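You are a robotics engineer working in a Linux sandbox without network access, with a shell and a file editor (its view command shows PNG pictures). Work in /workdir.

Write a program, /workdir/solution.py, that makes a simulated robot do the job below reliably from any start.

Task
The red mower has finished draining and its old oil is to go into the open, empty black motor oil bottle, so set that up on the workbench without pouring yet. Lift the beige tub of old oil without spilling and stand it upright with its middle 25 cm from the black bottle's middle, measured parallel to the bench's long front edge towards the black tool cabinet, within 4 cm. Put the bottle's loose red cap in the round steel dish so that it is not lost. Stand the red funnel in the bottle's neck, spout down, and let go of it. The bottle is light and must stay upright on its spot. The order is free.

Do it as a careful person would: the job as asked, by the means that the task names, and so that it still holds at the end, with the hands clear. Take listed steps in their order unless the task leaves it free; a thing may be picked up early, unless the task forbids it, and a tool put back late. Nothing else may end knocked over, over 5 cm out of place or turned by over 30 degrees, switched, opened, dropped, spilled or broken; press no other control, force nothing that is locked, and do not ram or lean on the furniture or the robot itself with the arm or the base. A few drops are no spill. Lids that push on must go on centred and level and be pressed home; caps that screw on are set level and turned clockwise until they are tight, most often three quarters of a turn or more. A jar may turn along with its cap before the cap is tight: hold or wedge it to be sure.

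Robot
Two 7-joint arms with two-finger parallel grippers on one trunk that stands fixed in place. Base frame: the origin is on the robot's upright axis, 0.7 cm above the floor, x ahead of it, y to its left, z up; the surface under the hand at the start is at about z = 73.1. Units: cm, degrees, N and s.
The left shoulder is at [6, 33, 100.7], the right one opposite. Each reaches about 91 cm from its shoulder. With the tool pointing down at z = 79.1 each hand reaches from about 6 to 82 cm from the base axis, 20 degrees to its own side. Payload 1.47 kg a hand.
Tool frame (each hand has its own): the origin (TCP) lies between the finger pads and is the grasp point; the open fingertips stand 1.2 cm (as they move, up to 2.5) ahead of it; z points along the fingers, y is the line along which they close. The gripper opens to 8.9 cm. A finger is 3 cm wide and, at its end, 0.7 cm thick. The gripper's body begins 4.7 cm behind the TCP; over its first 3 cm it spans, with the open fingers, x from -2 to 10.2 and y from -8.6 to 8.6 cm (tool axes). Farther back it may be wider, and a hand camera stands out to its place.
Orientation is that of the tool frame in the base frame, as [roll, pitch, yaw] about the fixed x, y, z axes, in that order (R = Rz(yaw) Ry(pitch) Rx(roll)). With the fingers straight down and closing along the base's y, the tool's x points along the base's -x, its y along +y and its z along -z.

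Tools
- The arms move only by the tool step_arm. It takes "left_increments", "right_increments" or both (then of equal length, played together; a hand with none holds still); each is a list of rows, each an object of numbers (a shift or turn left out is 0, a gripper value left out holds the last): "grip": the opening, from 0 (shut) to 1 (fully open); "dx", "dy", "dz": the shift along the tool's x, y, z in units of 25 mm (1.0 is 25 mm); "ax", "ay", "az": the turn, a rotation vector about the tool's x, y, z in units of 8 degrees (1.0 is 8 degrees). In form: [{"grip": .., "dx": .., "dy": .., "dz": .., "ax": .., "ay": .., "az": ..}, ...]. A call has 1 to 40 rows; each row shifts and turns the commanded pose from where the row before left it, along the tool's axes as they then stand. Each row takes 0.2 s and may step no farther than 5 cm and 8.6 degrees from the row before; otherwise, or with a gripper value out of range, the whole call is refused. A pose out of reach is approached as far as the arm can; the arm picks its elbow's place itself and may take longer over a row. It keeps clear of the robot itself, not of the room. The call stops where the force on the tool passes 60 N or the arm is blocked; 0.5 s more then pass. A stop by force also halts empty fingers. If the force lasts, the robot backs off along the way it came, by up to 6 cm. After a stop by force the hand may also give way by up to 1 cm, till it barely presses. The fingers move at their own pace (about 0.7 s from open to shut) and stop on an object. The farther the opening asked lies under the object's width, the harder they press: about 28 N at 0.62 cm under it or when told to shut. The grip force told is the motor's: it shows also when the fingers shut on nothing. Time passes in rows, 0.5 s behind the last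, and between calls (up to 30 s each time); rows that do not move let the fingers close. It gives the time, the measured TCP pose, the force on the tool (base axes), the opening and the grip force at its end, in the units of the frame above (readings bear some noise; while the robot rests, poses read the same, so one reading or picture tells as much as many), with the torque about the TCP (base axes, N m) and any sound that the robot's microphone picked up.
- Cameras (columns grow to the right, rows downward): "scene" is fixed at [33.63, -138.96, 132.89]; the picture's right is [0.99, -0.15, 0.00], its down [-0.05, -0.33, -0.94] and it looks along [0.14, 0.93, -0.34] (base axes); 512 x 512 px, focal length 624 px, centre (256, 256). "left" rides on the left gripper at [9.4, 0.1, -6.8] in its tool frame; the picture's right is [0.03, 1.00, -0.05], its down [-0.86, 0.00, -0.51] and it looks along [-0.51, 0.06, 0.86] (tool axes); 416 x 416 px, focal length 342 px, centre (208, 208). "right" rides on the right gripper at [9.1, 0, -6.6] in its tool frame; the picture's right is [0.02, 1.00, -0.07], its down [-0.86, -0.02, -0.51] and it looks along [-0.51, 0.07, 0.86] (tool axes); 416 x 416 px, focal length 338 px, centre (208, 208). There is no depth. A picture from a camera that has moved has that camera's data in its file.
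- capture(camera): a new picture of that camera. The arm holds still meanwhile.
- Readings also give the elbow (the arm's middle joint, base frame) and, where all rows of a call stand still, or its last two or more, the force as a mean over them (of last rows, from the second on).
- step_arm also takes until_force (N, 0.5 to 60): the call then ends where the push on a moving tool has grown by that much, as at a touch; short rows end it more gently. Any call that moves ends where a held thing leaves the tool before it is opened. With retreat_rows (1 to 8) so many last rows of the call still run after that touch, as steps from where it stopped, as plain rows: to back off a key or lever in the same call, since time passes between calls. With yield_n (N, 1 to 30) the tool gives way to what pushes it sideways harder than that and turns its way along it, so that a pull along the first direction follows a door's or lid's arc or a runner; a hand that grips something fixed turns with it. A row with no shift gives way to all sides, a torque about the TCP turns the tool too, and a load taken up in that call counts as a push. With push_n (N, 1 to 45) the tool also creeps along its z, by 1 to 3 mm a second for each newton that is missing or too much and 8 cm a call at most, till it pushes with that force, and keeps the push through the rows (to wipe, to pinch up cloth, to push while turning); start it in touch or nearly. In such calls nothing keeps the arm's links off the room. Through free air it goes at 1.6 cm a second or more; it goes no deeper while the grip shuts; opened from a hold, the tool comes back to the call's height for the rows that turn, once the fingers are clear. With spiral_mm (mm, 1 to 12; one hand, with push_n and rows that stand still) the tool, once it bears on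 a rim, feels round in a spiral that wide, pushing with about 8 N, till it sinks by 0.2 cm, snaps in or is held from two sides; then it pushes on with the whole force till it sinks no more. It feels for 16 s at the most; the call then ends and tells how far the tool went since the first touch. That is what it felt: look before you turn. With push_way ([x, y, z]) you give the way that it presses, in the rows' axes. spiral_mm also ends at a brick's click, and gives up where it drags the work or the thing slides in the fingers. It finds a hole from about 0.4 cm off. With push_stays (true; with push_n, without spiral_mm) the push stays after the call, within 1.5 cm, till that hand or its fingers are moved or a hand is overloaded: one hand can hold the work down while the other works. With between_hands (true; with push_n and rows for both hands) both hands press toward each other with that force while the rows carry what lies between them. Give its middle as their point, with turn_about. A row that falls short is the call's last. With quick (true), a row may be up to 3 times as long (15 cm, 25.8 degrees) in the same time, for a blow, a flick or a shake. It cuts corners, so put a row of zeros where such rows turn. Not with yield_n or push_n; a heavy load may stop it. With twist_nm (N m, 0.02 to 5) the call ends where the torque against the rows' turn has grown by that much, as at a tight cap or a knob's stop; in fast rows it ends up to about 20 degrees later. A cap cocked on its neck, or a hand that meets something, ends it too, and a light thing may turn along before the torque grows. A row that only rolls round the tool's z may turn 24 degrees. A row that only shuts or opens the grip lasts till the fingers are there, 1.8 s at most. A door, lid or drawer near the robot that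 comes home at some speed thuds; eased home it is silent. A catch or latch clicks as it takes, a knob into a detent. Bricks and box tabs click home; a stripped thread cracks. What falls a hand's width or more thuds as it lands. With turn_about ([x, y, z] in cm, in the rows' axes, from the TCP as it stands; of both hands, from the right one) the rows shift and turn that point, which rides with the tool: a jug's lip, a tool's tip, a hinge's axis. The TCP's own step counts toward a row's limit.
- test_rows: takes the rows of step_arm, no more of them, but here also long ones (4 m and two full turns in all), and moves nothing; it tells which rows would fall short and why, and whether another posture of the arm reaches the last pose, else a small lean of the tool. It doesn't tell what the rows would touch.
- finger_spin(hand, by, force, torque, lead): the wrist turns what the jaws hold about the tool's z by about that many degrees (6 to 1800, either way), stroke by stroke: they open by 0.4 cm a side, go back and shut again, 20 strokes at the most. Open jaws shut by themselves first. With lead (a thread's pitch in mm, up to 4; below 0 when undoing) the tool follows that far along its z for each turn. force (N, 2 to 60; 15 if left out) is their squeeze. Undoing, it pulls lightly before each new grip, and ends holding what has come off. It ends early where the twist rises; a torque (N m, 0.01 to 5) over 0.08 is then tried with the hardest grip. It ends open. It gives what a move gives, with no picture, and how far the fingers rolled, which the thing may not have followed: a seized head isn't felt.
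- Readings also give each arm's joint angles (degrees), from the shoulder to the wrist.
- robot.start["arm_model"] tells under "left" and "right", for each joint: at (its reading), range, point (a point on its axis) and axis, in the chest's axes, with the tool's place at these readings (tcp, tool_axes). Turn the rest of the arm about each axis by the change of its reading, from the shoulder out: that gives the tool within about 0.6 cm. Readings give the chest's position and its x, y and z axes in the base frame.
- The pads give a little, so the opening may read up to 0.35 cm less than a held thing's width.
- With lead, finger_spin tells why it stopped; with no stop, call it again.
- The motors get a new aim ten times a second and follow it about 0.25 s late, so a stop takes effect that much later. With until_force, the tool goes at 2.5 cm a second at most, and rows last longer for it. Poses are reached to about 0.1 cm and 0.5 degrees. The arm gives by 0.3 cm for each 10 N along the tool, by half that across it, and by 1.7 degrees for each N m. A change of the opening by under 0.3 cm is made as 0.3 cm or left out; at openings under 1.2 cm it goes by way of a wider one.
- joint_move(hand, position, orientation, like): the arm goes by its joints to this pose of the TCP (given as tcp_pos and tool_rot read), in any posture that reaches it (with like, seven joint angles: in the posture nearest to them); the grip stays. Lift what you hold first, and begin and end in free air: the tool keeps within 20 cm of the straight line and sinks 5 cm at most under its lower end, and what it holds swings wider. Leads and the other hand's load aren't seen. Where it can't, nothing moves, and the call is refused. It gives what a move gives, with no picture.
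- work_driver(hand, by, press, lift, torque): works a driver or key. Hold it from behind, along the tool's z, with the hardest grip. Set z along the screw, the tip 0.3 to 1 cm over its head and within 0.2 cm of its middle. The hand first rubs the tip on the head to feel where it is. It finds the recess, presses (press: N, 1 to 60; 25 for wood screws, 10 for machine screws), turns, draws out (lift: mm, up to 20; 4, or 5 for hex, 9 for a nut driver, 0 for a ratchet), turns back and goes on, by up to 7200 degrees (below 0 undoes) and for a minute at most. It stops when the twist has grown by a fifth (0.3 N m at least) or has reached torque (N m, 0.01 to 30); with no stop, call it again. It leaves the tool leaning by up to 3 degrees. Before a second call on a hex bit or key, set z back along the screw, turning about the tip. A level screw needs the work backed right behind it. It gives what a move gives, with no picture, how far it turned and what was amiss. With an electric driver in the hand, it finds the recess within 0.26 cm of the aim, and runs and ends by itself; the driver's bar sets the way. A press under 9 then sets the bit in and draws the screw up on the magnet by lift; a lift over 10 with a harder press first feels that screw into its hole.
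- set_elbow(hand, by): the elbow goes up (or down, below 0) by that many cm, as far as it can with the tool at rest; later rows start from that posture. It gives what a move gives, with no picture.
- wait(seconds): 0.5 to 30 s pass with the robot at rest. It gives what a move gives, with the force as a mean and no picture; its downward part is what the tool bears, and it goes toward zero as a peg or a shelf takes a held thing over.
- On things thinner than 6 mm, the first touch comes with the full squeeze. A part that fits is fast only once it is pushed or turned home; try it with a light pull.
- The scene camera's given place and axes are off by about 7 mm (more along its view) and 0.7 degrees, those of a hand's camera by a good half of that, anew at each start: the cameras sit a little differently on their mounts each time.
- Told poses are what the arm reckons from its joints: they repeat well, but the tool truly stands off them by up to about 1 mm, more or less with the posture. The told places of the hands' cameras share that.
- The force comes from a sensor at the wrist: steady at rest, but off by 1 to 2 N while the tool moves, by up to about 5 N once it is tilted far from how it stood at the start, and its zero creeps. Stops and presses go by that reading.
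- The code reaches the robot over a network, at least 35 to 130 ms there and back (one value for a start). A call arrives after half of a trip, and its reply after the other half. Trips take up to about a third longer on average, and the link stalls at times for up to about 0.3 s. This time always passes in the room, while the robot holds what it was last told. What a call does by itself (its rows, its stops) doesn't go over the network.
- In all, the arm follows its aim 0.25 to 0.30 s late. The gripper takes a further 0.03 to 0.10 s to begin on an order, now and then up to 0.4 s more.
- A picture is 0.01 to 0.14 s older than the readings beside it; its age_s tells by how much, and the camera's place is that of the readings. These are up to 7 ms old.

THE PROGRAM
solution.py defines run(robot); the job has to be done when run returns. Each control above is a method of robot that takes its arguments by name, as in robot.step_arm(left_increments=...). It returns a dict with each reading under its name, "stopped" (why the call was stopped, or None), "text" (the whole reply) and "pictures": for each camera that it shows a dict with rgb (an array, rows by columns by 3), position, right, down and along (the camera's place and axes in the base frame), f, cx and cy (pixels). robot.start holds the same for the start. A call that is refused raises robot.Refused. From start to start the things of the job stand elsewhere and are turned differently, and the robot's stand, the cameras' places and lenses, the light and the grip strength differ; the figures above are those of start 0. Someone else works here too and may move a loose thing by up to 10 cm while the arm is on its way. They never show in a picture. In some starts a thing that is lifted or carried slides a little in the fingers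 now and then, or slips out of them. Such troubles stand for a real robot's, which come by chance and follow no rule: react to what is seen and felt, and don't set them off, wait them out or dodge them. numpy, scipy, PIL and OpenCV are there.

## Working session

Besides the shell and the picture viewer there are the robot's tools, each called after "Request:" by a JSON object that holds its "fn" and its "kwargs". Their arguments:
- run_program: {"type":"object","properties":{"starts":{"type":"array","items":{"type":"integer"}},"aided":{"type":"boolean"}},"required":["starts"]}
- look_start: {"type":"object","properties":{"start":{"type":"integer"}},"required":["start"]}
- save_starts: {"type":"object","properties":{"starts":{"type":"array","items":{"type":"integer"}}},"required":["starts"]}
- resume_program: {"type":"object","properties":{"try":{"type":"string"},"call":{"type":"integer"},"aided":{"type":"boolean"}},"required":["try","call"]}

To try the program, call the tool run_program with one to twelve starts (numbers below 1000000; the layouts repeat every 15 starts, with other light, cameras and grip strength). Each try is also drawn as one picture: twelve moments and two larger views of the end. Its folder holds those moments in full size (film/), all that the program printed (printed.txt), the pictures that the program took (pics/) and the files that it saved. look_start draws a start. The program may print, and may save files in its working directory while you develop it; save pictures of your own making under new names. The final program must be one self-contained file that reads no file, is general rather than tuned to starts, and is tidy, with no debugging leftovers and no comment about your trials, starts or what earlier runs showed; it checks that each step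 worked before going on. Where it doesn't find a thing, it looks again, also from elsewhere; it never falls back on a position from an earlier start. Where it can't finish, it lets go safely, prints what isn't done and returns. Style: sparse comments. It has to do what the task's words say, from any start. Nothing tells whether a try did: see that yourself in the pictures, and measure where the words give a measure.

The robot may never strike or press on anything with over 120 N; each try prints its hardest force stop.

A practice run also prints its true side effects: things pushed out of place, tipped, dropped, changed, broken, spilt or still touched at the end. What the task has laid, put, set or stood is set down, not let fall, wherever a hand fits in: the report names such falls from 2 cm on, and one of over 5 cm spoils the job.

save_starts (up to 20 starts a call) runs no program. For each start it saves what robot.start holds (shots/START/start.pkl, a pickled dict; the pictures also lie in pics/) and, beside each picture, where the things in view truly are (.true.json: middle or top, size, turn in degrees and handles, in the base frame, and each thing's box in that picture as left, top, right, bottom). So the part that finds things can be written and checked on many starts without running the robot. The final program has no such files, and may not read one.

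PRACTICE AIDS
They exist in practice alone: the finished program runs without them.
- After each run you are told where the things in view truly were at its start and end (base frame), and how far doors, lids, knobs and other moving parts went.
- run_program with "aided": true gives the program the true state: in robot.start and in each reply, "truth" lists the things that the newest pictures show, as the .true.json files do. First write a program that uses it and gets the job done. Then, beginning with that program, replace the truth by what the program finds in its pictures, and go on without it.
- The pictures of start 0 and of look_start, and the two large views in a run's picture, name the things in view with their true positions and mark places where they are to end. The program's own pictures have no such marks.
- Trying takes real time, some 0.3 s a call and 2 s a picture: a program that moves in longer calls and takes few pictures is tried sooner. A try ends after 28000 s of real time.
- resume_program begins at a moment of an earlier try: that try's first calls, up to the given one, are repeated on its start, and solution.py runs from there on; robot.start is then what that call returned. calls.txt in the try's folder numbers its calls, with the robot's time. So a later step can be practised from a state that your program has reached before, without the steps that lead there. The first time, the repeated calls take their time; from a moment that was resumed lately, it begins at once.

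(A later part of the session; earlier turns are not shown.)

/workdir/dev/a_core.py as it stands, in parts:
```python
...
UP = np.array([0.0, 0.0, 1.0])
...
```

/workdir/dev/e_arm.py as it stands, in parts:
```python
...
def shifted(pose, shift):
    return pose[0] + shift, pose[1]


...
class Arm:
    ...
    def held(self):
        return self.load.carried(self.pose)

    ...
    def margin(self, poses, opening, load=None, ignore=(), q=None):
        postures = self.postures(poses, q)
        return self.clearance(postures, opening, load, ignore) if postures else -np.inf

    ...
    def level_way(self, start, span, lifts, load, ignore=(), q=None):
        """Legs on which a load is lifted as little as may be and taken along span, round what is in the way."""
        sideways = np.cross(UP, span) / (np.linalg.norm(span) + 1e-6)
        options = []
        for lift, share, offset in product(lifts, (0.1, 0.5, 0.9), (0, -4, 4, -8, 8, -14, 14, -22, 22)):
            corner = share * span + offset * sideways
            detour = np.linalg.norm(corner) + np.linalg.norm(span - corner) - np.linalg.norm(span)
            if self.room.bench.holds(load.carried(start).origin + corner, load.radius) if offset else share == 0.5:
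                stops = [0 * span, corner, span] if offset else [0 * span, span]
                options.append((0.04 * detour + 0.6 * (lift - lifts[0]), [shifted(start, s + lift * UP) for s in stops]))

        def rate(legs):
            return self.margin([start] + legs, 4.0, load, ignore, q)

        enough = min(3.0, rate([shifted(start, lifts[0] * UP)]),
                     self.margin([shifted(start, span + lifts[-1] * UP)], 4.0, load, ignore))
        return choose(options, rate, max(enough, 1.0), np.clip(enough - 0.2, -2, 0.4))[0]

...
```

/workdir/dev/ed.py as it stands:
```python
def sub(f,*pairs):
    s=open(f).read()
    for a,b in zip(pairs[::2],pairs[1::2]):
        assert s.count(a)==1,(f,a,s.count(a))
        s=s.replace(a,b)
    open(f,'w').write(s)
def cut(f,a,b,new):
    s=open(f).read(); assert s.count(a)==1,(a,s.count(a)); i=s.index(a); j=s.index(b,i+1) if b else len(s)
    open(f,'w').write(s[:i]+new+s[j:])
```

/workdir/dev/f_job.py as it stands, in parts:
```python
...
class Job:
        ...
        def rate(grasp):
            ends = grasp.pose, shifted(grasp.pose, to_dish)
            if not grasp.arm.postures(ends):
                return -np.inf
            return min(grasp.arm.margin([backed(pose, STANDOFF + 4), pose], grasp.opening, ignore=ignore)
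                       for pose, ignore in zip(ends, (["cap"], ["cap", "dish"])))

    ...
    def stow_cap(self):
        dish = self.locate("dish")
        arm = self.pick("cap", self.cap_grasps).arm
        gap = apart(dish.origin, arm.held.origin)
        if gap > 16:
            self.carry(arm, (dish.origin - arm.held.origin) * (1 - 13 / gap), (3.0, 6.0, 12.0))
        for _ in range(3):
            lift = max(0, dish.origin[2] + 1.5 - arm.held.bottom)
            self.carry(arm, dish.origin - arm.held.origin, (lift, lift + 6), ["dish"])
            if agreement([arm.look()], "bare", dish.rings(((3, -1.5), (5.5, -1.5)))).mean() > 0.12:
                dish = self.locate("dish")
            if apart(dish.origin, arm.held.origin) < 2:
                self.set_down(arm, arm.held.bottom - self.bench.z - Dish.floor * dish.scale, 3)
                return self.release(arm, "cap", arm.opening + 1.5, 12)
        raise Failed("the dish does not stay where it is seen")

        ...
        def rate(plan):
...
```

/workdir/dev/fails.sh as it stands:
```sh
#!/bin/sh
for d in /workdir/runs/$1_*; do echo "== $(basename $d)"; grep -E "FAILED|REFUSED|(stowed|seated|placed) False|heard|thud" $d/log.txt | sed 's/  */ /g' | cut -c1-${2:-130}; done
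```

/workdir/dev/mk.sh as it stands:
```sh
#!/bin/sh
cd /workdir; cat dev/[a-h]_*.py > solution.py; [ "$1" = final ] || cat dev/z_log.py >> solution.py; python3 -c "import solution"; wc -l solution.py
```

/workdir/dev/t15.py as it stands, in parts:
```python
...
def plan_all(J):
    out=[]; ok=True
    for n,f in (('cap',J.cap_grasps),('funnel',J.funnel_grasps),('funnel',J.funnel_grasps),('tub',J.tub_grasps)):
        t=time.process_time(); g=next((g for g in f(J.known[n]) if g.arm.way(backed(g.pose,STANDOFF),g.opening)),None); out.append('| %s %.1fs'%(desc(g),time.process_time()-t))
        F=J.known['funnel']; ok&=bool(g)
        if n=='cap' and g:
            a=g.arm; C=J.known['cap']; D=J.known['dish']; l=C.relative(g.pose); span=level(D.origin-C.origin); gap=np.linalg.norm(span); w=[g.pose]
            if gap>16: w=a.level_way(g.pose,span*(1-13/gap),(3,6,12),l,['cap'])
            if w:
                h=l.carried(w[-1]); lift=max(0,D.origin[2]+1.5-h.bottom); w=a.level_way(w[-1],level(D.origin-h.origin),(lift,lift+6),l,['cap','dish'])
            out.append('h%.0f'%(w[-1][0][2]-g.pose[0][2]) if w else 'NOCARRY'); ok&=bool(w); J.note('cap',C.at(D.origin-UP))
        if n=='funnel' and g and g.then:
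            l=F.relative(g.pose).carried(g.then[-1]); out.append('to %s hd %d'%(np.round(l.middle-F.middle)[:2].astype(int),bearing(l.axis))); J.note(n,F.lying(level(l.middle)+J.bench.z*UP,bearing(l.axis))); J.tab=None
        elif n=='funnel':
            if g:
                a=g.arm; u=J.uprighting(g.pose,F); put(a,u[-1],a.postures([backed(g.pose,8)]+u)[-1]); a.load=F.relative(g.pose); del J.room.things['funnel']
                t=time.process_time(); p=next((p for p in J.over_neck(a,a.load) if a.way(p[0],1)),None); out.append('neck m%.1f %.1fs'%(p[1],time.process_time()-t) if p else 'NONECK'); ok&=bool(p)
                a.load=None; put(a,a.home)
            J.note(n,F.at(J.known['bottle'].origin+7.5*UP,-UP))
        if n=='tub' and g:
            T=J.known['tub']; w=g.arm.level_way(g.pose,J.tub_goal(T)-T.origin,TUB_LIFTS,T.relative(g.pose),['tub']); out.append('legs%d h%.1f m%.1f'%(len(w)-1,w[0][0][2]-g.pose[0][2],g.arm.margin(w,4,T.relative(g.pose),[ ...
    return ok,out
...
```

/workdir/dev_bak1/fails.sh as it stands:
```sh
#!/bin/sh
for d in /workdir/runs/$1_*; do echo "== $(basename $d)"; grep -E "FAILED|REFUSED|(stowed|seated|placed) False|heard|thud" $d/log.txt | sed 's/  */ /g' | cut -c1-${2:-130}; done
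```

```bash
cd /workdir/dev && python3 - <<'EOF'
from ed import *
sub('e_arm.py','''        enough = min(3.0, rate([shifted(start, lifts[0] * UP)]),
                     self.margin([shifted(start, span + lifts[-1] * UP)], 4.0, load, ignore))
''','''        enough = min(3.0, *(max(self.margin([shifted(start, end + lift * UP)], 4.0, load, ignore) for lift in lifts)
                            for end in (0 * span, span)), rate([]))
''')
sub('f_job.py','lift = max(0, dish.origin[2] + 1.5 - arm.held.bottom)','lift = dish.origin[2] + 1.5 - arm.held.bottom')
sub('t15.py','lift=max(0,D.origin[2]+1.5-h.bottom)','lift=D.origin[2]+1.5-h.bottom')
EOF
python3 t15.py 3 9 12 10; sh mk.sh
```

```text
3 | l yaw-120 lean0 0.1s h6 | r yaw119 lean52 0.2s to [-2 -1] hd 120 | r yaw-150 lean31 0.1s neck m5.0 0.1s | r yaw-50 lean0 0.2s legs1 h3.5 m1.9
9 | l yaw-80 lean0 0.1s h6 | l yaw-140 lean52 1.9s to [20 13] hd 174 | r yaw-95 lean31 0.2s neck m5.0 0.1s | r yaw-50 lean0 0.2s legs1 h3.5 m3.8
12 | l yaw19 lean19 0.9s h12 | r yaw-80 lean51 0.4s to [13 -6] hd -80 | r yaw-169 lean31 0.2s neck m5.0 0.1s | r yaw109 lean0 1.2s legs2 h3.5 m2.2
10 | l yaw-59 lean0 0.3s h6 | r yaw-100 lean52 0.4s to [-1  2] hd -100 | r yaw170 lean31 0.2s neck m5.0 0.1s | r yaw-50 lean11 0.7s legs2 h3.5 m3.4
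1674 solution.py
```

Request:
{"fn": "run_program", "kwargs": {"starts": [12,1,2,5,6,7], "aided": true}}

```text
start 12: the program ran to its end; ended at 888 s after 333 calls; force stops 0; side effects: none; picture: runs/012_start12/film.png
truly, at the start (base frame, cm): funnel middle [35.2, -14.4, 79.9], turned 8.0 degrees; motor oil bottle middle [44.1, 6.0, 84.7], turned -88.0 degrees; jack stand middle [90.4, 23.0, 85.8], turned -108.0 degrees; lid middle [33.6, 12.5, 74.9], turned -84.0 degrees; steel parts dish middle [54.4, 27.6, 75.9], turned 91.0 degrees; plastic tub middle [74.1, -9.0, 78.1], turned -91.0 degrees; workbench top top [61.8, -23.4, 73.9], turned -88.0 degrees; lid middle [57.1, -3.6, 88.7], turned -144.0 degrees
truly, at the end (base frame, cm): funnel middle [63.8, -18.9, 77.1], turned -116.0 degrees; motor oil bottle middle [44.1, 6.0, 84.7], turned -88.0 degrees; jack stand middle [90.4, 23.0, 85.8], turned -108.0 degrees; lid middle [54.8, 27.5, 76.3], turned -82.0 degrees; steel parts dish middle [54.4, 27.6, 75.9], turned 91.0 degrees; plastic tub middle [74.1, -9.0, 78.1], turned -91.0 degrees; workbench top top [61.8, -23.4, 73.9], turned -88.0 degrees; lid middle [49.7, 47.6, 88.7], turned 121.0 degrees; chain lube can middle [49.7, 47.6, 81.7], turned 121.0 degrees
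truly, parts that move: red mower rear right wheel turns from 0 (shut) to 360 (open) degrees: -0 at the start, -0 to -0 on the way, -0 at the end; red mower front right wheel turns from 0 (shut) to 360 (open) degrees: -0 at the start, -0 to -0 on the way, -0 at the end; jack stand release lever turns from 0 (shut) to 48 (open) degrees: -0 at the start, -0 to -0 on the way, -0 at the end; jack stand post slides from 0 (shut) to 129 (open) mm: 25.3 at the start, 25.3 to 25.3 on the way, 25.3 at the end; red mower primer bulb slides from 0 (shut) to 7 (open) mm: -0 at the start, -0 to -0 on the way, -0 at the end; red mower crankshaft hub turns from 0 (shut) to 360 (open) degrees: -0 at the start, -0 to -0 on the way, -0 at the end
Not done: the funnel does not stand in the bottle: there is no room to handle the funnel
Not done: the tub does not stand at its place: there is no room to handle the tub

start 1: the program ran to its end; ended at 308 s after 168 calls; force stops 0; side effects: none; picture: runs/012_start1/film.png
truly, at the start (base frame, cm): funnel middle [34.0, -33.4, 80.8], turned 150.0 degrees; motor oil bottle middle [44.3, -1.1, 85.6], turned -93.0 degrees; jack stand middle [88.5, 12.2, 86.6], turned -113.0 degrees; lid middle [31.8, 6.0, 75.8], turned -98.0 degrees; steel parts dish middle [32.4, 32.3, 76.7], turned 113.0 degrees; plastic tub middle [71.0, -20.1, 78.9], turned -109.0 degrees; workbench top top [55.8, -31.8, 74.7], turned -93.0 degrees
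truly, at the end (base frame, cm): funnel middle [43.4, -1.6, 96.8], turned -153.0 degrees; motor oil bottle middle [44.3, -1.1, 85.6], turned -93.0 degrees; jack stand middle [88.5, 12.2, 86.6], turned -113.0 degrees; lid middle [32.7, 32.1, 77.1], turned -98.0 degrees; steel parts dish middle [32.4, 32.3, 76.7], turned 113.0 degrees; plastic tub middle [42.5, -26.2, 78.9], turned -106.0 degrees; workbench top top [55.8, -31.8, 74.7], turned -93.0 degrees; paint can middle [29.6, -57.8, 82.4], turned -132.0 degrees
truly, parts that move: red mower rear right wheel turns from 0 (shut) to 360 (open) degrees: -0 at the start, -0 to -0 on the way, -0 at the end; red mower front right wheel turns from 0 (shut) to 360 (open) degrees: -0 at the start, -0 to -0 on the way, -0 at the end; jack stand release lever turns from 0 (shut) to 48 (open) degrees: -0 at the start, -0 to -0 on the way, -0 at the end; jack stand post slides from 0 (shut) to 129 (open) mm: 25.4 at the start, 25.4 to 25.4 on the way, 25.4 at the end

start 2: the program ran to its end; ended at 263 s after 148 calls; force stops 0; side effects: none; picture: runs/012_start2/film.png
truly, at the start (base frame, cm): funnel middle [28.9, -18.9, 84.4], turned 90.0 degrees; motor oil bottle middle [65.8, 1.9, 89.5], turned -92.0 degrees; jack stand middle [91.4, 16.9, 90.6], turned -112.0 degrees; lid middle [31.4, 10.0, 79.1], turned -90.0 degrees; steel parts dish middle [39.6, 33.4, 80.2], turned -166.0 degrees; plastic tub middle [73.2, -16.2, 82.7], turned -104.0 degrees; workbench top top [57.7, -29.8, 78.0], turned -92.0 degrees
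truly, at the end (base frame, cm): funnel middle [65.9, 2.8, 101.2], turned 88.0 degrees; motor oil bottle middle [65.8, 1.9, 89.5], turned -92.0 degrees; jack stand middle [91.4, 16.9, 90.6], turned -112.0 degrees; lid middle [39.9, 33.5, 80.6], turned -90.0 degrees; steel parts dish middle [39.6, 33.4, 80.2], turned -166.0 degrees; plastic tub middle [64.3, -23.3, 82.7], turned -102.0 degrees; workbench top top [57.7, -29.8, 78.0], turned -92.0 degrees; paint can middle [62.2, 35.1, 86.4], turned -68.0 degrees
truly, parts that move: red mower rear right wheel turns from 0 (shut) to 360 (open) degrees: -0 at the start, -0 to -0 on the way, -0 at the end; jack stand post slides from 0 (shut) to 136 (open) mm: 26.7 at the start, 26.7 to 26.7 on the way, 26.7 at the end; red mower front right wheel turns from 0 (shut) to 360 (open) degrees: -0 at the start, -0 to -0 on the way, -0 at the end; jack stand release lever turns from 0 (shut) to 48 (open) degrees: -0 at the start, -0 to -0 on the way, -0 at the end

start 5: the program ran to its end; ended at 273 s after 161 calls; force stops 0; side effects: none; picture: runs/012_start5/film.png
truly, at the start (base frame, cm): funnel middle [52.2, -11.2, 81.1], turned 135.0 degrees; motor oil bottle middle [45.7, 6.0, 85.9], turned -87.0 degrees; jack stand middle [85.3, 23.5, 87.0], turned -107.0 degrees; lid middle [30.1, 12.1, 76.1], turned -85.0 degrees; steel parts dish middle [41.1, 44.7, 77.1], turned -165.0 degrees; plastic tub middle [70.8, -10.6, 79.4], turned -101.0 degrees; workbench top top [57.6, -23.8, 75.0], turned -87.0 degrees
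truly, at the end (base frame, cm): funnel middle [45.1, 6.7, 97.2], turned 128.0 degrees; motor oil bottle middle [45.7, 6.0, 85.9], turned -87.0 degrees; jack stand middle [85.3, 23.5, 87.0], turned -107.0 degrees; lid middle [41.1, 44.4, 77.5], turned -84.0 degrees; steel parts dish middle [41.1, 44.7, 77.1], turned -165.0 degrees; plastic tub middle [47.1, -19.3, 79.4], turned -102.0 degrees; workbench top top [57.6, -23.8, 75.0], turned -87.0 degrees
truly, parts that move: red mower rear right wheel turns from 0 (shut) to 360 (open) degrees: -0 at the start, -0 to -0 on the way, -0 at the end; jack stand post slides from 0 (shut) to 129 (open) mm: 25.4 at the start, 25.4 to 25.4 on the way, 25.4 at the end; jack stand release lever turns from 0 (shut) to 48 (open) degrees: -0 at the start, -0 to -0 on the way, -0 at the end

start 6: the program ran to its end; ended at 238 s after 138 calls; force stops 0; side effects: none; picture: runs/012_start6/film.png
truly, at the start (base frame, cm): funnel middle [48.8, -27.8, 84.1], turned 84.0 degrees; motor oil bottle middle [56.2, 8.7, 89.1], turned -84.0 degrees; jack stand middle [86.4, 27.9, 90.2], turned -104.0 degrees; lid middle [28.5, 13.9, 78.8], turned -87.0 degrees; steel parts dish middle [29.6, 34.3, 79.8], turned -47.0 degrees; plastic tub middle [72.3, -7.8, 82.1], turned -93.0 degrees; workbench top top [59.9, -23.0, 77.7], turned -84.0 degrees
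truly, at the end (base frame, cm): funnel middle [57.0, 9.3, 100.9], turned 35.0 degrees; motor oil bottle middle [56.2, 8.7, 89.1], turned -84.0 degrees; jack stand middle [86.4, 27.9, 90.2], turned -104.0 degrees; lid middle [30.0, 34.2, 80.2], turned -87.0 degrees; steel parts dish middle [29.6, 34.3, 79.8], turned -47.0 degrees; plastic tub middle [58.8, -16.3, 82.1], turned -95.0 degrees; workbench top top [59.9, -23.0, 77.7], turned -84.0 degrees; kitchen roll middle [52.1, 39.8, 89.4], turned 5.0 degrees; red mower rear right wheel middle [85.2, 34.6, 121.4], turned to -0.0 degrees (shut 0.0, open 360.0)
truly, parts that move: red mower rear right wheel turns from 0 (shut) to 360 (open) degrees: -0 at the start, -0 to -0 on the way, -0 at the end; jack stand post slides from 0 (shut) to 135 (open) mm: 26.6 at the start, 26.6 to 26.6 on the way, 26.6 at the end; jack stand release lever turns from 0 (shut) to 48 (open) degrees: -0 at the start, -0 to -0 on the way, -0 at the end; red mower front right wheel turns from 0 (shut) to 360 (open) degrees: -0 at the start, -0 to -0 on the way, -0 at the end

start 7: the program ran to its end; ended at 251 s after 142 calls; force stops 0; side effects: none; picture: runs/012_start7/film.png
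truly, at the start (base frame, cm): funnel middle [29.7, -17.1, 79.4], turned 158.0 degrees; motor oil bottle middle [61.9, 2.0, 84.2], turned -94.0 degrees; jack stand middle [89.9, 16.4, 85.3], turned -114.0 degrees; lid middle [32.5, 11.6, 74.4], turned -99.0 degrees; steel parts dish middle [48.2, 36.2, 75.4], turned -134.0 degrees; plastic tub middle [71.8, -14.5, 77.6], turned -106.0 degrees; workbench top top [56.7, -27.0, 73.3], turned -94.0 degrees
truly, at the end (base frame, cm): funnel middle [62.2, 1.0, 95.5], turned -71.0 degrees; motor oil bottle middle [61.9, 2.0, 84.2], turned -94.0 degrees; jack stand middle [89.9, 16.4, 85.3], turned -114.0 degrees; lid middle [48.3, 36.2, 75.8], turned -99.0 degrees; steel parts dish middle [48.2, 36.2, 75.4], turned -134.0 degrees; plastic tub middle [60.0, -23.3, 77.6], turned -105.0 degrees; workbench top top [56.7, -27.0, 73.3], turned -94.0 degrees
truly, parts that move: red mower rear right wheel turns from 0 (shut) to 360 (open) degrees: -0 at the start, -0 to -0 on the way, -0 at the end; red mower front right wheel turns from 0 (shut) to 360 (open) degrees: -0 at the start, -0 to -0 on the way, -0 at the end; jack stand release lever turns from 0 (shut) to 48 (open) degrees: -0 at the start, -0 to -0 on the way, -0 at the end; jack stand post slides from 0 (shut) to 129 (open) mm: 25.3 at the start, 25.3 to 25.3 on the way, 25.3 at the end; red mower oil drain boss slides from 0 (shut) to 0 (open) mm: 0 at the start, 0 to 0 on the way, 0 at the end; red mower crankshaft hub turns from 0 (shut) to 360 (open) degrees: 0 at the start, 0 to 0 on the way, 0 at the end
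```

```bash
cd /workdir && sh dev/fails.sh 012 | head -40; grep -n "" runs/012_start12/log.txt | sed -n '/seat_funnel/,$p' | grep -v "look\|~ joint" | sed 's/  */ /g' | cut -c1-170 | head -50
```

```text
== 012_start1
 72 127.5 FAILED seat_funnel it slipped out of the fingers
 74 129.8 < funnel_seated False 0.0s 
== 012_start12
 96 170.4 ~ step_ r 7 [43.34, -18.66, 99.93] F [-0.4, 0.2, -0.3] o 0.0 q [7, -38, 18, 158, -1, 24, -71] STOP stopped in row 7 (rig
 96 170.4 FAILED line_up it slipped out of the fingers
 98 173.2 < funnel_seated False 0.0s 
109 192.9 FAILED pick there is no room to handle the funnel
109 192.9 < funnel_seated False 0.0s 
119 212.2 FAILED pick there is no room to handle the funnel
119 212.2 < funnel_seated False 0.0s 
129 231.3 FAILED pick there is no room to handle the funnel
129 231.3 < funnel_seated False 0.0s 
139 250.2 FAILED pick there is no room to handle the funnel
139 250.2 < funnel_seated False 0.0s 
149 267.8 FAILED pick there is no room to handle the funnel
149 267.8 < funnel_seated False 0.0s 
154 278.9 FAILED pick there is no room to handle the tub
159 316.2 < tub_placed False 0.4s 
164 324.2 FAILED pick there is no room to handle the tub
169 358.3 < tub_placed False 0.4s 
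174 365.4 FAILED pick there is no room to handle the tub
179 400.3 < tub_placed False 0.4s 
184 409.0 FAILED pick there is no room to handle the tub
189 443.9 < tub_placed False 0.4s 
194 450.8 FAILED pick there is no room to handle the tub
199 484.6 < tub_placed False 0.4s 
204 492.3 FAILED pick there is no room to handle the tub
209 526.6 < tub_placed False 0.4s 
214 533.9 < funnel_seated False 0.0s 
223 545.7 FAILED pick there is no room to handle the funnel
223 545.7 < funnel_seated False 0.0s 
231 558.9 FAILED pick there is no room to handle the funnel
231 558.9 < funnel_seated False 0.0s 
241 579.1 FAILED pick there is no room to handle the funnel
241 579.1 < funnel_seated False 0.0s 
249 593.7 FAILED pick there is no room to handle the funnel
249 593.7 < funnel_seated False 0.0s 
259 613.7 FAILED pick there is no room to handle the funnel
259 613.7 < funnel_seated False 0.0s 
83: 54 96.5 > seat_funnel
84: 54 96.5 > locate bottle
85: 55 99.2 ~ step_ l 8 [53.14, 21.52, 120.48] F [0.2, 0.4, -0.9] o 8.89 q [10, 14, -4, 60, 13, 111, 71] 
87: 57 101.1 ~ step_ l 6 [46.13, 7.18, 126.1] F [-0.2, 0.2, 0.4] o 8.89 q [32, 5, 11, 65, -19, 104, 68] 
89: 58 101.1 < note Neck([44.03 5.91 94.3 ] [-0. -0. 1.] k0.99 s1.00) 0.0s ('TRUE', [44.1, 6.0, 84.7], 0)
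90: 58 101.1 > pick funnel .
91: 58 101.1 > locate funnel
92: 59 104.0 ~ step_ l 6 [42.96, 0.94, 103.16] F [0.0, 0.1, -0.3] o 8.89 q [27, 1, 8, 106, 13, 73, 92] 
94: 61 106.1 ~ step_ l 6 [36.12, -13.39, 108.68] F [-0.1, -0.3, 0.3] o 8.89 q [48, 17, 21, 78, -24, 89, 100] 
96: 62 106.1 < note Funnel([ 34.22 -14.5 73.93] [-0. 0. 1.] k1.00 s0.89) 0.0s ('TRUE', [35.2, -14.4, 79.9], 0)
97: 62 106.1 > funnel_grasps Funnel([ 34.22 -14.5 73.93] [-0. 0. 1.] k1.00 s0.89)
98: 62 106.1 > spout_grasps Funnel([ 34.22 -14.5 73.93] [-0. 0. 1.] k1.00 s0.89)
99: 63 108.0 ~ step_ r {'grip': 0.5617977528089887} [40.0, -45.99, 124.0] F [-0.4, -0.5, 0.1] o 5.0 q [-23, -15, -1, 87, 4, 105, 119] 
100: 64 112.0 ~ step_ l 16 [42.19, 46.1, 123.71] F [0.1, 0.2, -0.1] o 8.89 q [11, -10, -26, 81, -4, 108, 79] 
102: 66 117.4 ~ step_ r 5 [32.99, -7.61, 89.17] F [-0.4, -0.5, -0.3] o 5.0 q [60, 19, 2, 113, -29, 93, -27] 
104: 67 117.4 > locate funnel
105: 68 119.8 ~ step_ r 7 [34.27, -2.34, 106.37] F [0.0, -0.1, 0.1] o 5.0 q [51, -12, -3, 114, 0, 78, -42] 
106: 69 121.0 ~ step_ r {'grip': 1.0} [34.28, -2.39, 106.38] F [-0.4, -0.4, -0.3] o 8.89 q [51, -12, -3, 114, -1, 78, -42] 
108: 71 123.2 ~ step_ r 8 [18.56, -5.54, 103.18] F [-0.1, -0.4, 0.1] o 8.89 q [68, -33, 5, 136, -9, 79, -76] 
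110: 72 123.2 < note Funnel([41.07 -8.46 73.96] [0. 0. 1.] k1.00 s0.96) 0.0s ('TRUE', [42.2, -8.2, 79.9], 0)
111: 72 123.2 > funnel_grasps Funnel([41.07 -8.46 73.96] [0. 0. 1.] k1.00 s0.96)
112: 72 123.2 > spout_grasps Funnel([41.07 -8.46 73.96] [0. 0. 1.] k1.00 s0.96)
113: 73 125.0 ~ step_ r {'grip': 0.5617977528089887} [18.59, -5.53, 103.18] F [-0.2, -0.1, 0.3] o 5.0 q [68, -33, 5, 136, -9, 79, -76] 
115: 75 129.1 ~ step_ r 1 [42.3, -15.29, 89.23] F [0.1, -0.2, 0.8] o 5.0 q [6, 1, -4, 139, 58, 66, 44] 
117: 77 133.0 ~ step_ r 16 [41.32, -9.02, 84.31] F [-0.4, -0.2, 0.3] o 5.0 q [11, 8, 2, 140, 70, 57, 39] 
118: 78 134.2 ~ step_ r {'grip': 0.0} [41.32, -9.03, 84.3] F [-0.5, -0.2, 0.3] o 1.76 q [11, 8, 2, 140, 70, 57, 39] 
119: 78 134.2 < pick Grasp(right [41.18 -9.08 84.3 ] z[-0.14 0.78 -0.62] then=True) 1.9s 
120: 79 139.2 ~ step_ r 22 [40.98, -16.84, 80.56] F [-0.6, -0.1, -0.3] o 1.76 q [26, 8, 21, 149, -80, 55, 150] 
121: 79 139.2 > set_down right holds Funnel([ 49.23 -22.76 82.59] [-0.79 0.56 -0.24] k1.00 s0.00) tip [ 39.68 -15.95 79.65] 3.00 3
122: 80 142.2 ~ step_ r 12 [41.05, -16.82, 77.02] F [-1.1, 0.4, 1.8] o 1.76 q [24, 16, 23, 147, -86, 58, 157] 
123: 80 142.2 > release right holds Funnel([ 49.28 -22.75 79.09] [-0.79 0.56 -0.25] k1.00 s0.00) tip [ 39.75 -15.93 76.1 ] funnel 4.50
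124: 80 142.2 < note Funnel([ 49.28 -22.75 79.09] [-0.79 0.56 -0.25] k1.00 s0.00) 0.0s ('TRUE', [42.2, -8.2, 79.9], 0)
125: 81 143.4 ~ step_ r {'grip': 0.5056179775280899} [41.02, -16.82, 76.95] F [-0.7, -0.1, 0.2] o 4.54 q [24, 16, 23, 147, -86, 57, 157] 
126: 82 145.2 ~ step_ r 6 [35.85, -13.25, 81.84] F [-0.7, 0.2, -0.4] o 4.54 q [29, 5, 31, 149, -69, 60, 150] 
127: 82 145.2 > pick funnel .
128: 82 145.2 > locate funnel
129: 83 148.0 ~ step_ r 9 [46.95, -23.47, 110.18] F [-0.7, 0.0, -0.1] o 4.54 q [13, -6, 9, 102, -16, 91, 113] 
130: 84 149.2 ~ step_ r {'grip': 1.0} [46.96, -23.46, 110.13] F [-0.9, -0.4, -0.5] o 8.86 q [13, -6, 9, 102, -16, 91, 113] 
132: 86 151.1 ~ step_ r 6 [37.84, -36.61, 104.54] F [-0.3, -0.3, 0.5] o 8.86 q [3, -36, -13, 137, 4, 74, 111] 
134: 87 151.1 < note Funnel([ 51.27 -19.17 79.31] [-0.89 0.24 -0.39] k1.00 s0.95) 0.0s ('TRUE', [46.5, -17.0, 76.2], 113)
135: 87 151.1 > funnel_grasps Funnel([ 51.27 -19.17 79.31] [-0.89 0.24 -0.39] k1.00 s0.95)
136: 87 151.1 > rim_grasps Funnel([ 51.27 -19.17 79.31] [-0.89 0.24 -0.39] k1.00 s0.95)
137: 88 152.9 ~ step_ r {'grip': 0.4044943820224719} [37.89, -36.59, 104.58] F [-0.2, -0.3, -0.1] o 3.56 q [2, -36, -13, 137, 4, 74, 111] 
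139: 90 158.6 ~ step_ r 1 [52.1, -22.91, 90.34] F [-0.6, 0.0, 0.2] o 3.56 q [2, 25, 1, 95, 20, 88, -92] 
141: 92 162.9 ~ step_ r 17 [48.61, -19.96, 83.77] F [0.1, -0.1, 0.2] o 3.56 q [4, 25, 2, 107, 22, 77, -93] 
142: 93 164.1 ~ step_ r {'grip': 0.0} [48.62, -20.0, 83.78] F [-0.2, -0.2, 0.7] o 0.97 q [4, 25, 2, 107, 22, 77, -93] 
143: 93 164.1 < pick Grasp(right [ 48.43 -20.28 83.67] z[-0.46 0.33 -0.83] then=False) 1.1s 
144: 94 168.1 ~ step_ r 17 [43.27, -18.61, 88.48] F [-0.8, -0.2, -0.4] o 0.97 q [-11, -23, 37, 168, -5, -3, -63] 
145: 94 168.1 > line_up right holds Funnel([ 48.59 -18.13 88.97] [ 0. -0. -1.] k1.00 s0.00) tip [ 48.63 -18.19 76.88]
147: 95 168.1 < sight_funnel right holds Funnel([ 48.39 -18. 88.92] [ 0.01 -0.01 -1. ] k1.00 s0.00) tip [ 48.54 -18.17 76.83] 0.0s ('TRUE', [49.6, -17.7, 83.0], 179)
```

```bash
cd /workdir && sed -n '148,175p' runs/012_start12/log.txt | sed 's/  */ /g' | cut -c1-170; cat dev/sh.py; sed -n '/FAILED/,+3p' runs/012_start1/log.txt | sed 's/  */ /g' | cut -c1-170; grep -B4 FAILED runs/012_start1/log.txt | sed 's/  */ /g' | cut -c1-170;  sed -n '/FAILED/,$p' runs/012_start1/log.txt | grep "note Fun" | head -3| sed 's/  */ /g' | cut -c1-170
```

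```text
 96 170.4 ~ step_ r 7 [43.34, -18.66, 99.93] F [-0.4, 0.2, -0.3] o 0.0 q [7, -38, 18, 158, -1, 24, -71] STOP stopped in row 7 (right hand): the held thing left the tool; 
 96 170.4 FAILED line_up it slipped out of the fingers
 96 170.4 > let_go funnel
 96 170.4 < note Funnel([ 48.46 -18.05 86.03] [ 0.01 -0.01 -1. ] k1.00 s0.00) 0.0s ('TRUE', [49.6, -17.7, 83.0], 179)
 97 171.8 ~ step_ r {'grip': 0.33707865168539325} [43.35, -18.66, 99.92] F [-0.5, -0.1, -0.2] o 2.99 q [7, -38, 18, 158, -1, 24, -71] 
 98 173.2 ~ step_ r 4 [38.61, -19.1, 106.38] F [-0.4, 0.1, -0.4] o 2.99 q [12, -53, 15, 155, 1, 42, -72] 
 98 173.2 > funnel_seated
 98 173.2 < funnel_seated False 0.0s 
 98 173.2 > seat_funnel
 98 173.2 > locate bottle
 99 178.1 ~ joint r 0 [40.02, -45.96, 124.03] F [-0.5, -0.4, -0.3] o 2.99 q [-25, -15, 1, 87, 5, 106, 119] 
100 180.7 ~ step_ l 6 [44.09, 24.07, 120.52] F [-0.1, 0.3, -0.1] o 8.89 q [18, -14, -11, 93, 10, 99, 100] 
101 180.7 ~ look l #34
102 183.2 ~ step_ l 9 [46.17, 7.05, 126.03] F [0.1, 0.4, -0.2] o 8.89 q [35, 5, 9, 64, -19, 104, 68] 
103 183.2 ~ look l #35
103 183.2 < note Neck([44.05 5.95 94.3 ] [-0. -0. 1.] k0.99 s1.00) 0.0s ('TRUE', [44.1, 6.0, 84.7], 0)
103 183.2 > pick funnel .
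103 183.2 > locate funnel
104 186.8 ~ step_ l 9 [48.5, -0.13, 109.25] F [0.1, 0.2, 0.2] o 8.89 q [30, 6, 4, 91, 10, 76, 122] 
105 186.8 ~ look l #36
106 190.1 ~ step_ l 13 [41.89, 46.01, 123.94] F [0.1, 0.1, 0.3] o 8.89 q [11, -11, -25, 81, -4, 108, 79] 
107 191.7 ~ step_ r 5 [39.42, -33.63, 109.31] F [-0.5, -0.4, 0.0] o 2.99 q [-16, -32, 5, 127, 15, 81, 106] 
108 192.9 ~ step_ r {'grip': 1.0} [39.43, -33.7, 109.33] F [-0.4, -0.1, -0.1] o 8.89 q [-17, -32, 5, 127, 15, 82, 106] 
109 192.9 ~ look r #37
109 192.9 < note Funnel([ 68.9 -20.3 79.31] [-0.89 0.31 -0.35] k1.00 s0.95) 0.0s ('TRUE', [63.8, -18.9, 77.1], 113)
109 192.9 > funnel_grasps Funnel([ 68.9 -20.3 79.31] [-0.89 0.31 -0.35] k1.00 s0.95)
109 192.9 > rim_grasps Funnel([ 68.9 -20.3 79.31] [-0.89 0.31 -0.35] k1.00 s0.95)
109 192.9 > spout_grasps Funnel([ 68.9 -20.3 79.31] [-0.89 0.31 -0.35] k1.00 s0.95)
from t5 import *
# usage: sh.py size run:idx,idx ...
n=int(sys.argv[1]); ims=[]
for a in sys.argv[2:]:
    run,idx=a.split(':'); V,m,z=load(run)
    for i in idx.split(','):
        im=cv2.resize((np.clip(V[int(i)].rgb*V[int(i)].camera.gain/255,0,1)**0.7*255).astype(np.uint8),(n,n),interpolation=cv2.INTER_AREA)
        cv2.putText(im,run[9:]+'#'+i,(2,12),0,0.4,(255,255,0)); ims.append(im)
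k=1250//n; show([ims[i:i+k] for i in range(0,len(ims),k)])
 72 127.5 FAILED seat_funnel it slipped out of the fingers
 72 127.5 > let_go funnel
 72 127.5 < note Funnel([ 45.02 -28.28 80.2 ] [ 0.01 -0.94 0.34] k1.01 s0.00) 0.0s ('TRUE', [34.0, -33.4, 80.8], 0)
 73 128.4 ~ step_ r {'grip': 0.33707865168539325} [45.16, -37.93, 87.11] F [0.1, -0.1, 0.0] o 3.0 q [35, -4, -50, 137, 19, 52, -117] 
 70 122.4 ~ step_ r 16 [35.3, -33.07, 85.39] F [-0.2, -0.2, 0.5] o 4.95 q [30, 10, -7, 133, -28, 83, -22] 
 71 123.6 ~ step_ r {'grip': 0.0} [35.31, -32.98, 85.39] F [-0.1, -0.2, 0.5] o 1.75 q [30, 10, -7, 133, -28, 83, -23] 
 71 123.6 < pick Grasp(right [ 35.1 -33.29 85.35] z[-0.39 -0.68 -0.62] then=True) 2.1s 
 72 127.5 ~ step_ r 22 [45.15, -37.92, 87.12] F [0.0, -0.2, 0.1] o 0.0 q [35, -4, -50, 137, 19, 52, -117] STOP stopped in row 16 (right hand): the held thing left the too
 72 127.5 FAILED seat_funnel it slipped out of the fingers
 72 127.5 < note Funnel([ 45.02 -28.28 80.2 ] [ 0.01 -0.94 0.34] k1.01 s0.00) 0.0s ('TRUE', [34.0, -33.4, 80.8], 0)
 85 151.2 < note Funnel([ 43.16 -23.98 74.88] [ 0. -0. 1.] k1.01 s0.92) 0.0s ('TRUE', [42.3, -24.4, 80.8], 0)
 93 169.9 < note Funnel([ 43.86 -21.11 80.24] [ 0.08 -0.97 -0.25] k1.01 s0.00) 0.0s ('TRUE', [42.3, -24.4, 80.8], 0)
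```

```bash
cd /workdir/dev && python3 sh.py 400 012_start12:36,37,41
```

```text
(no output)
```

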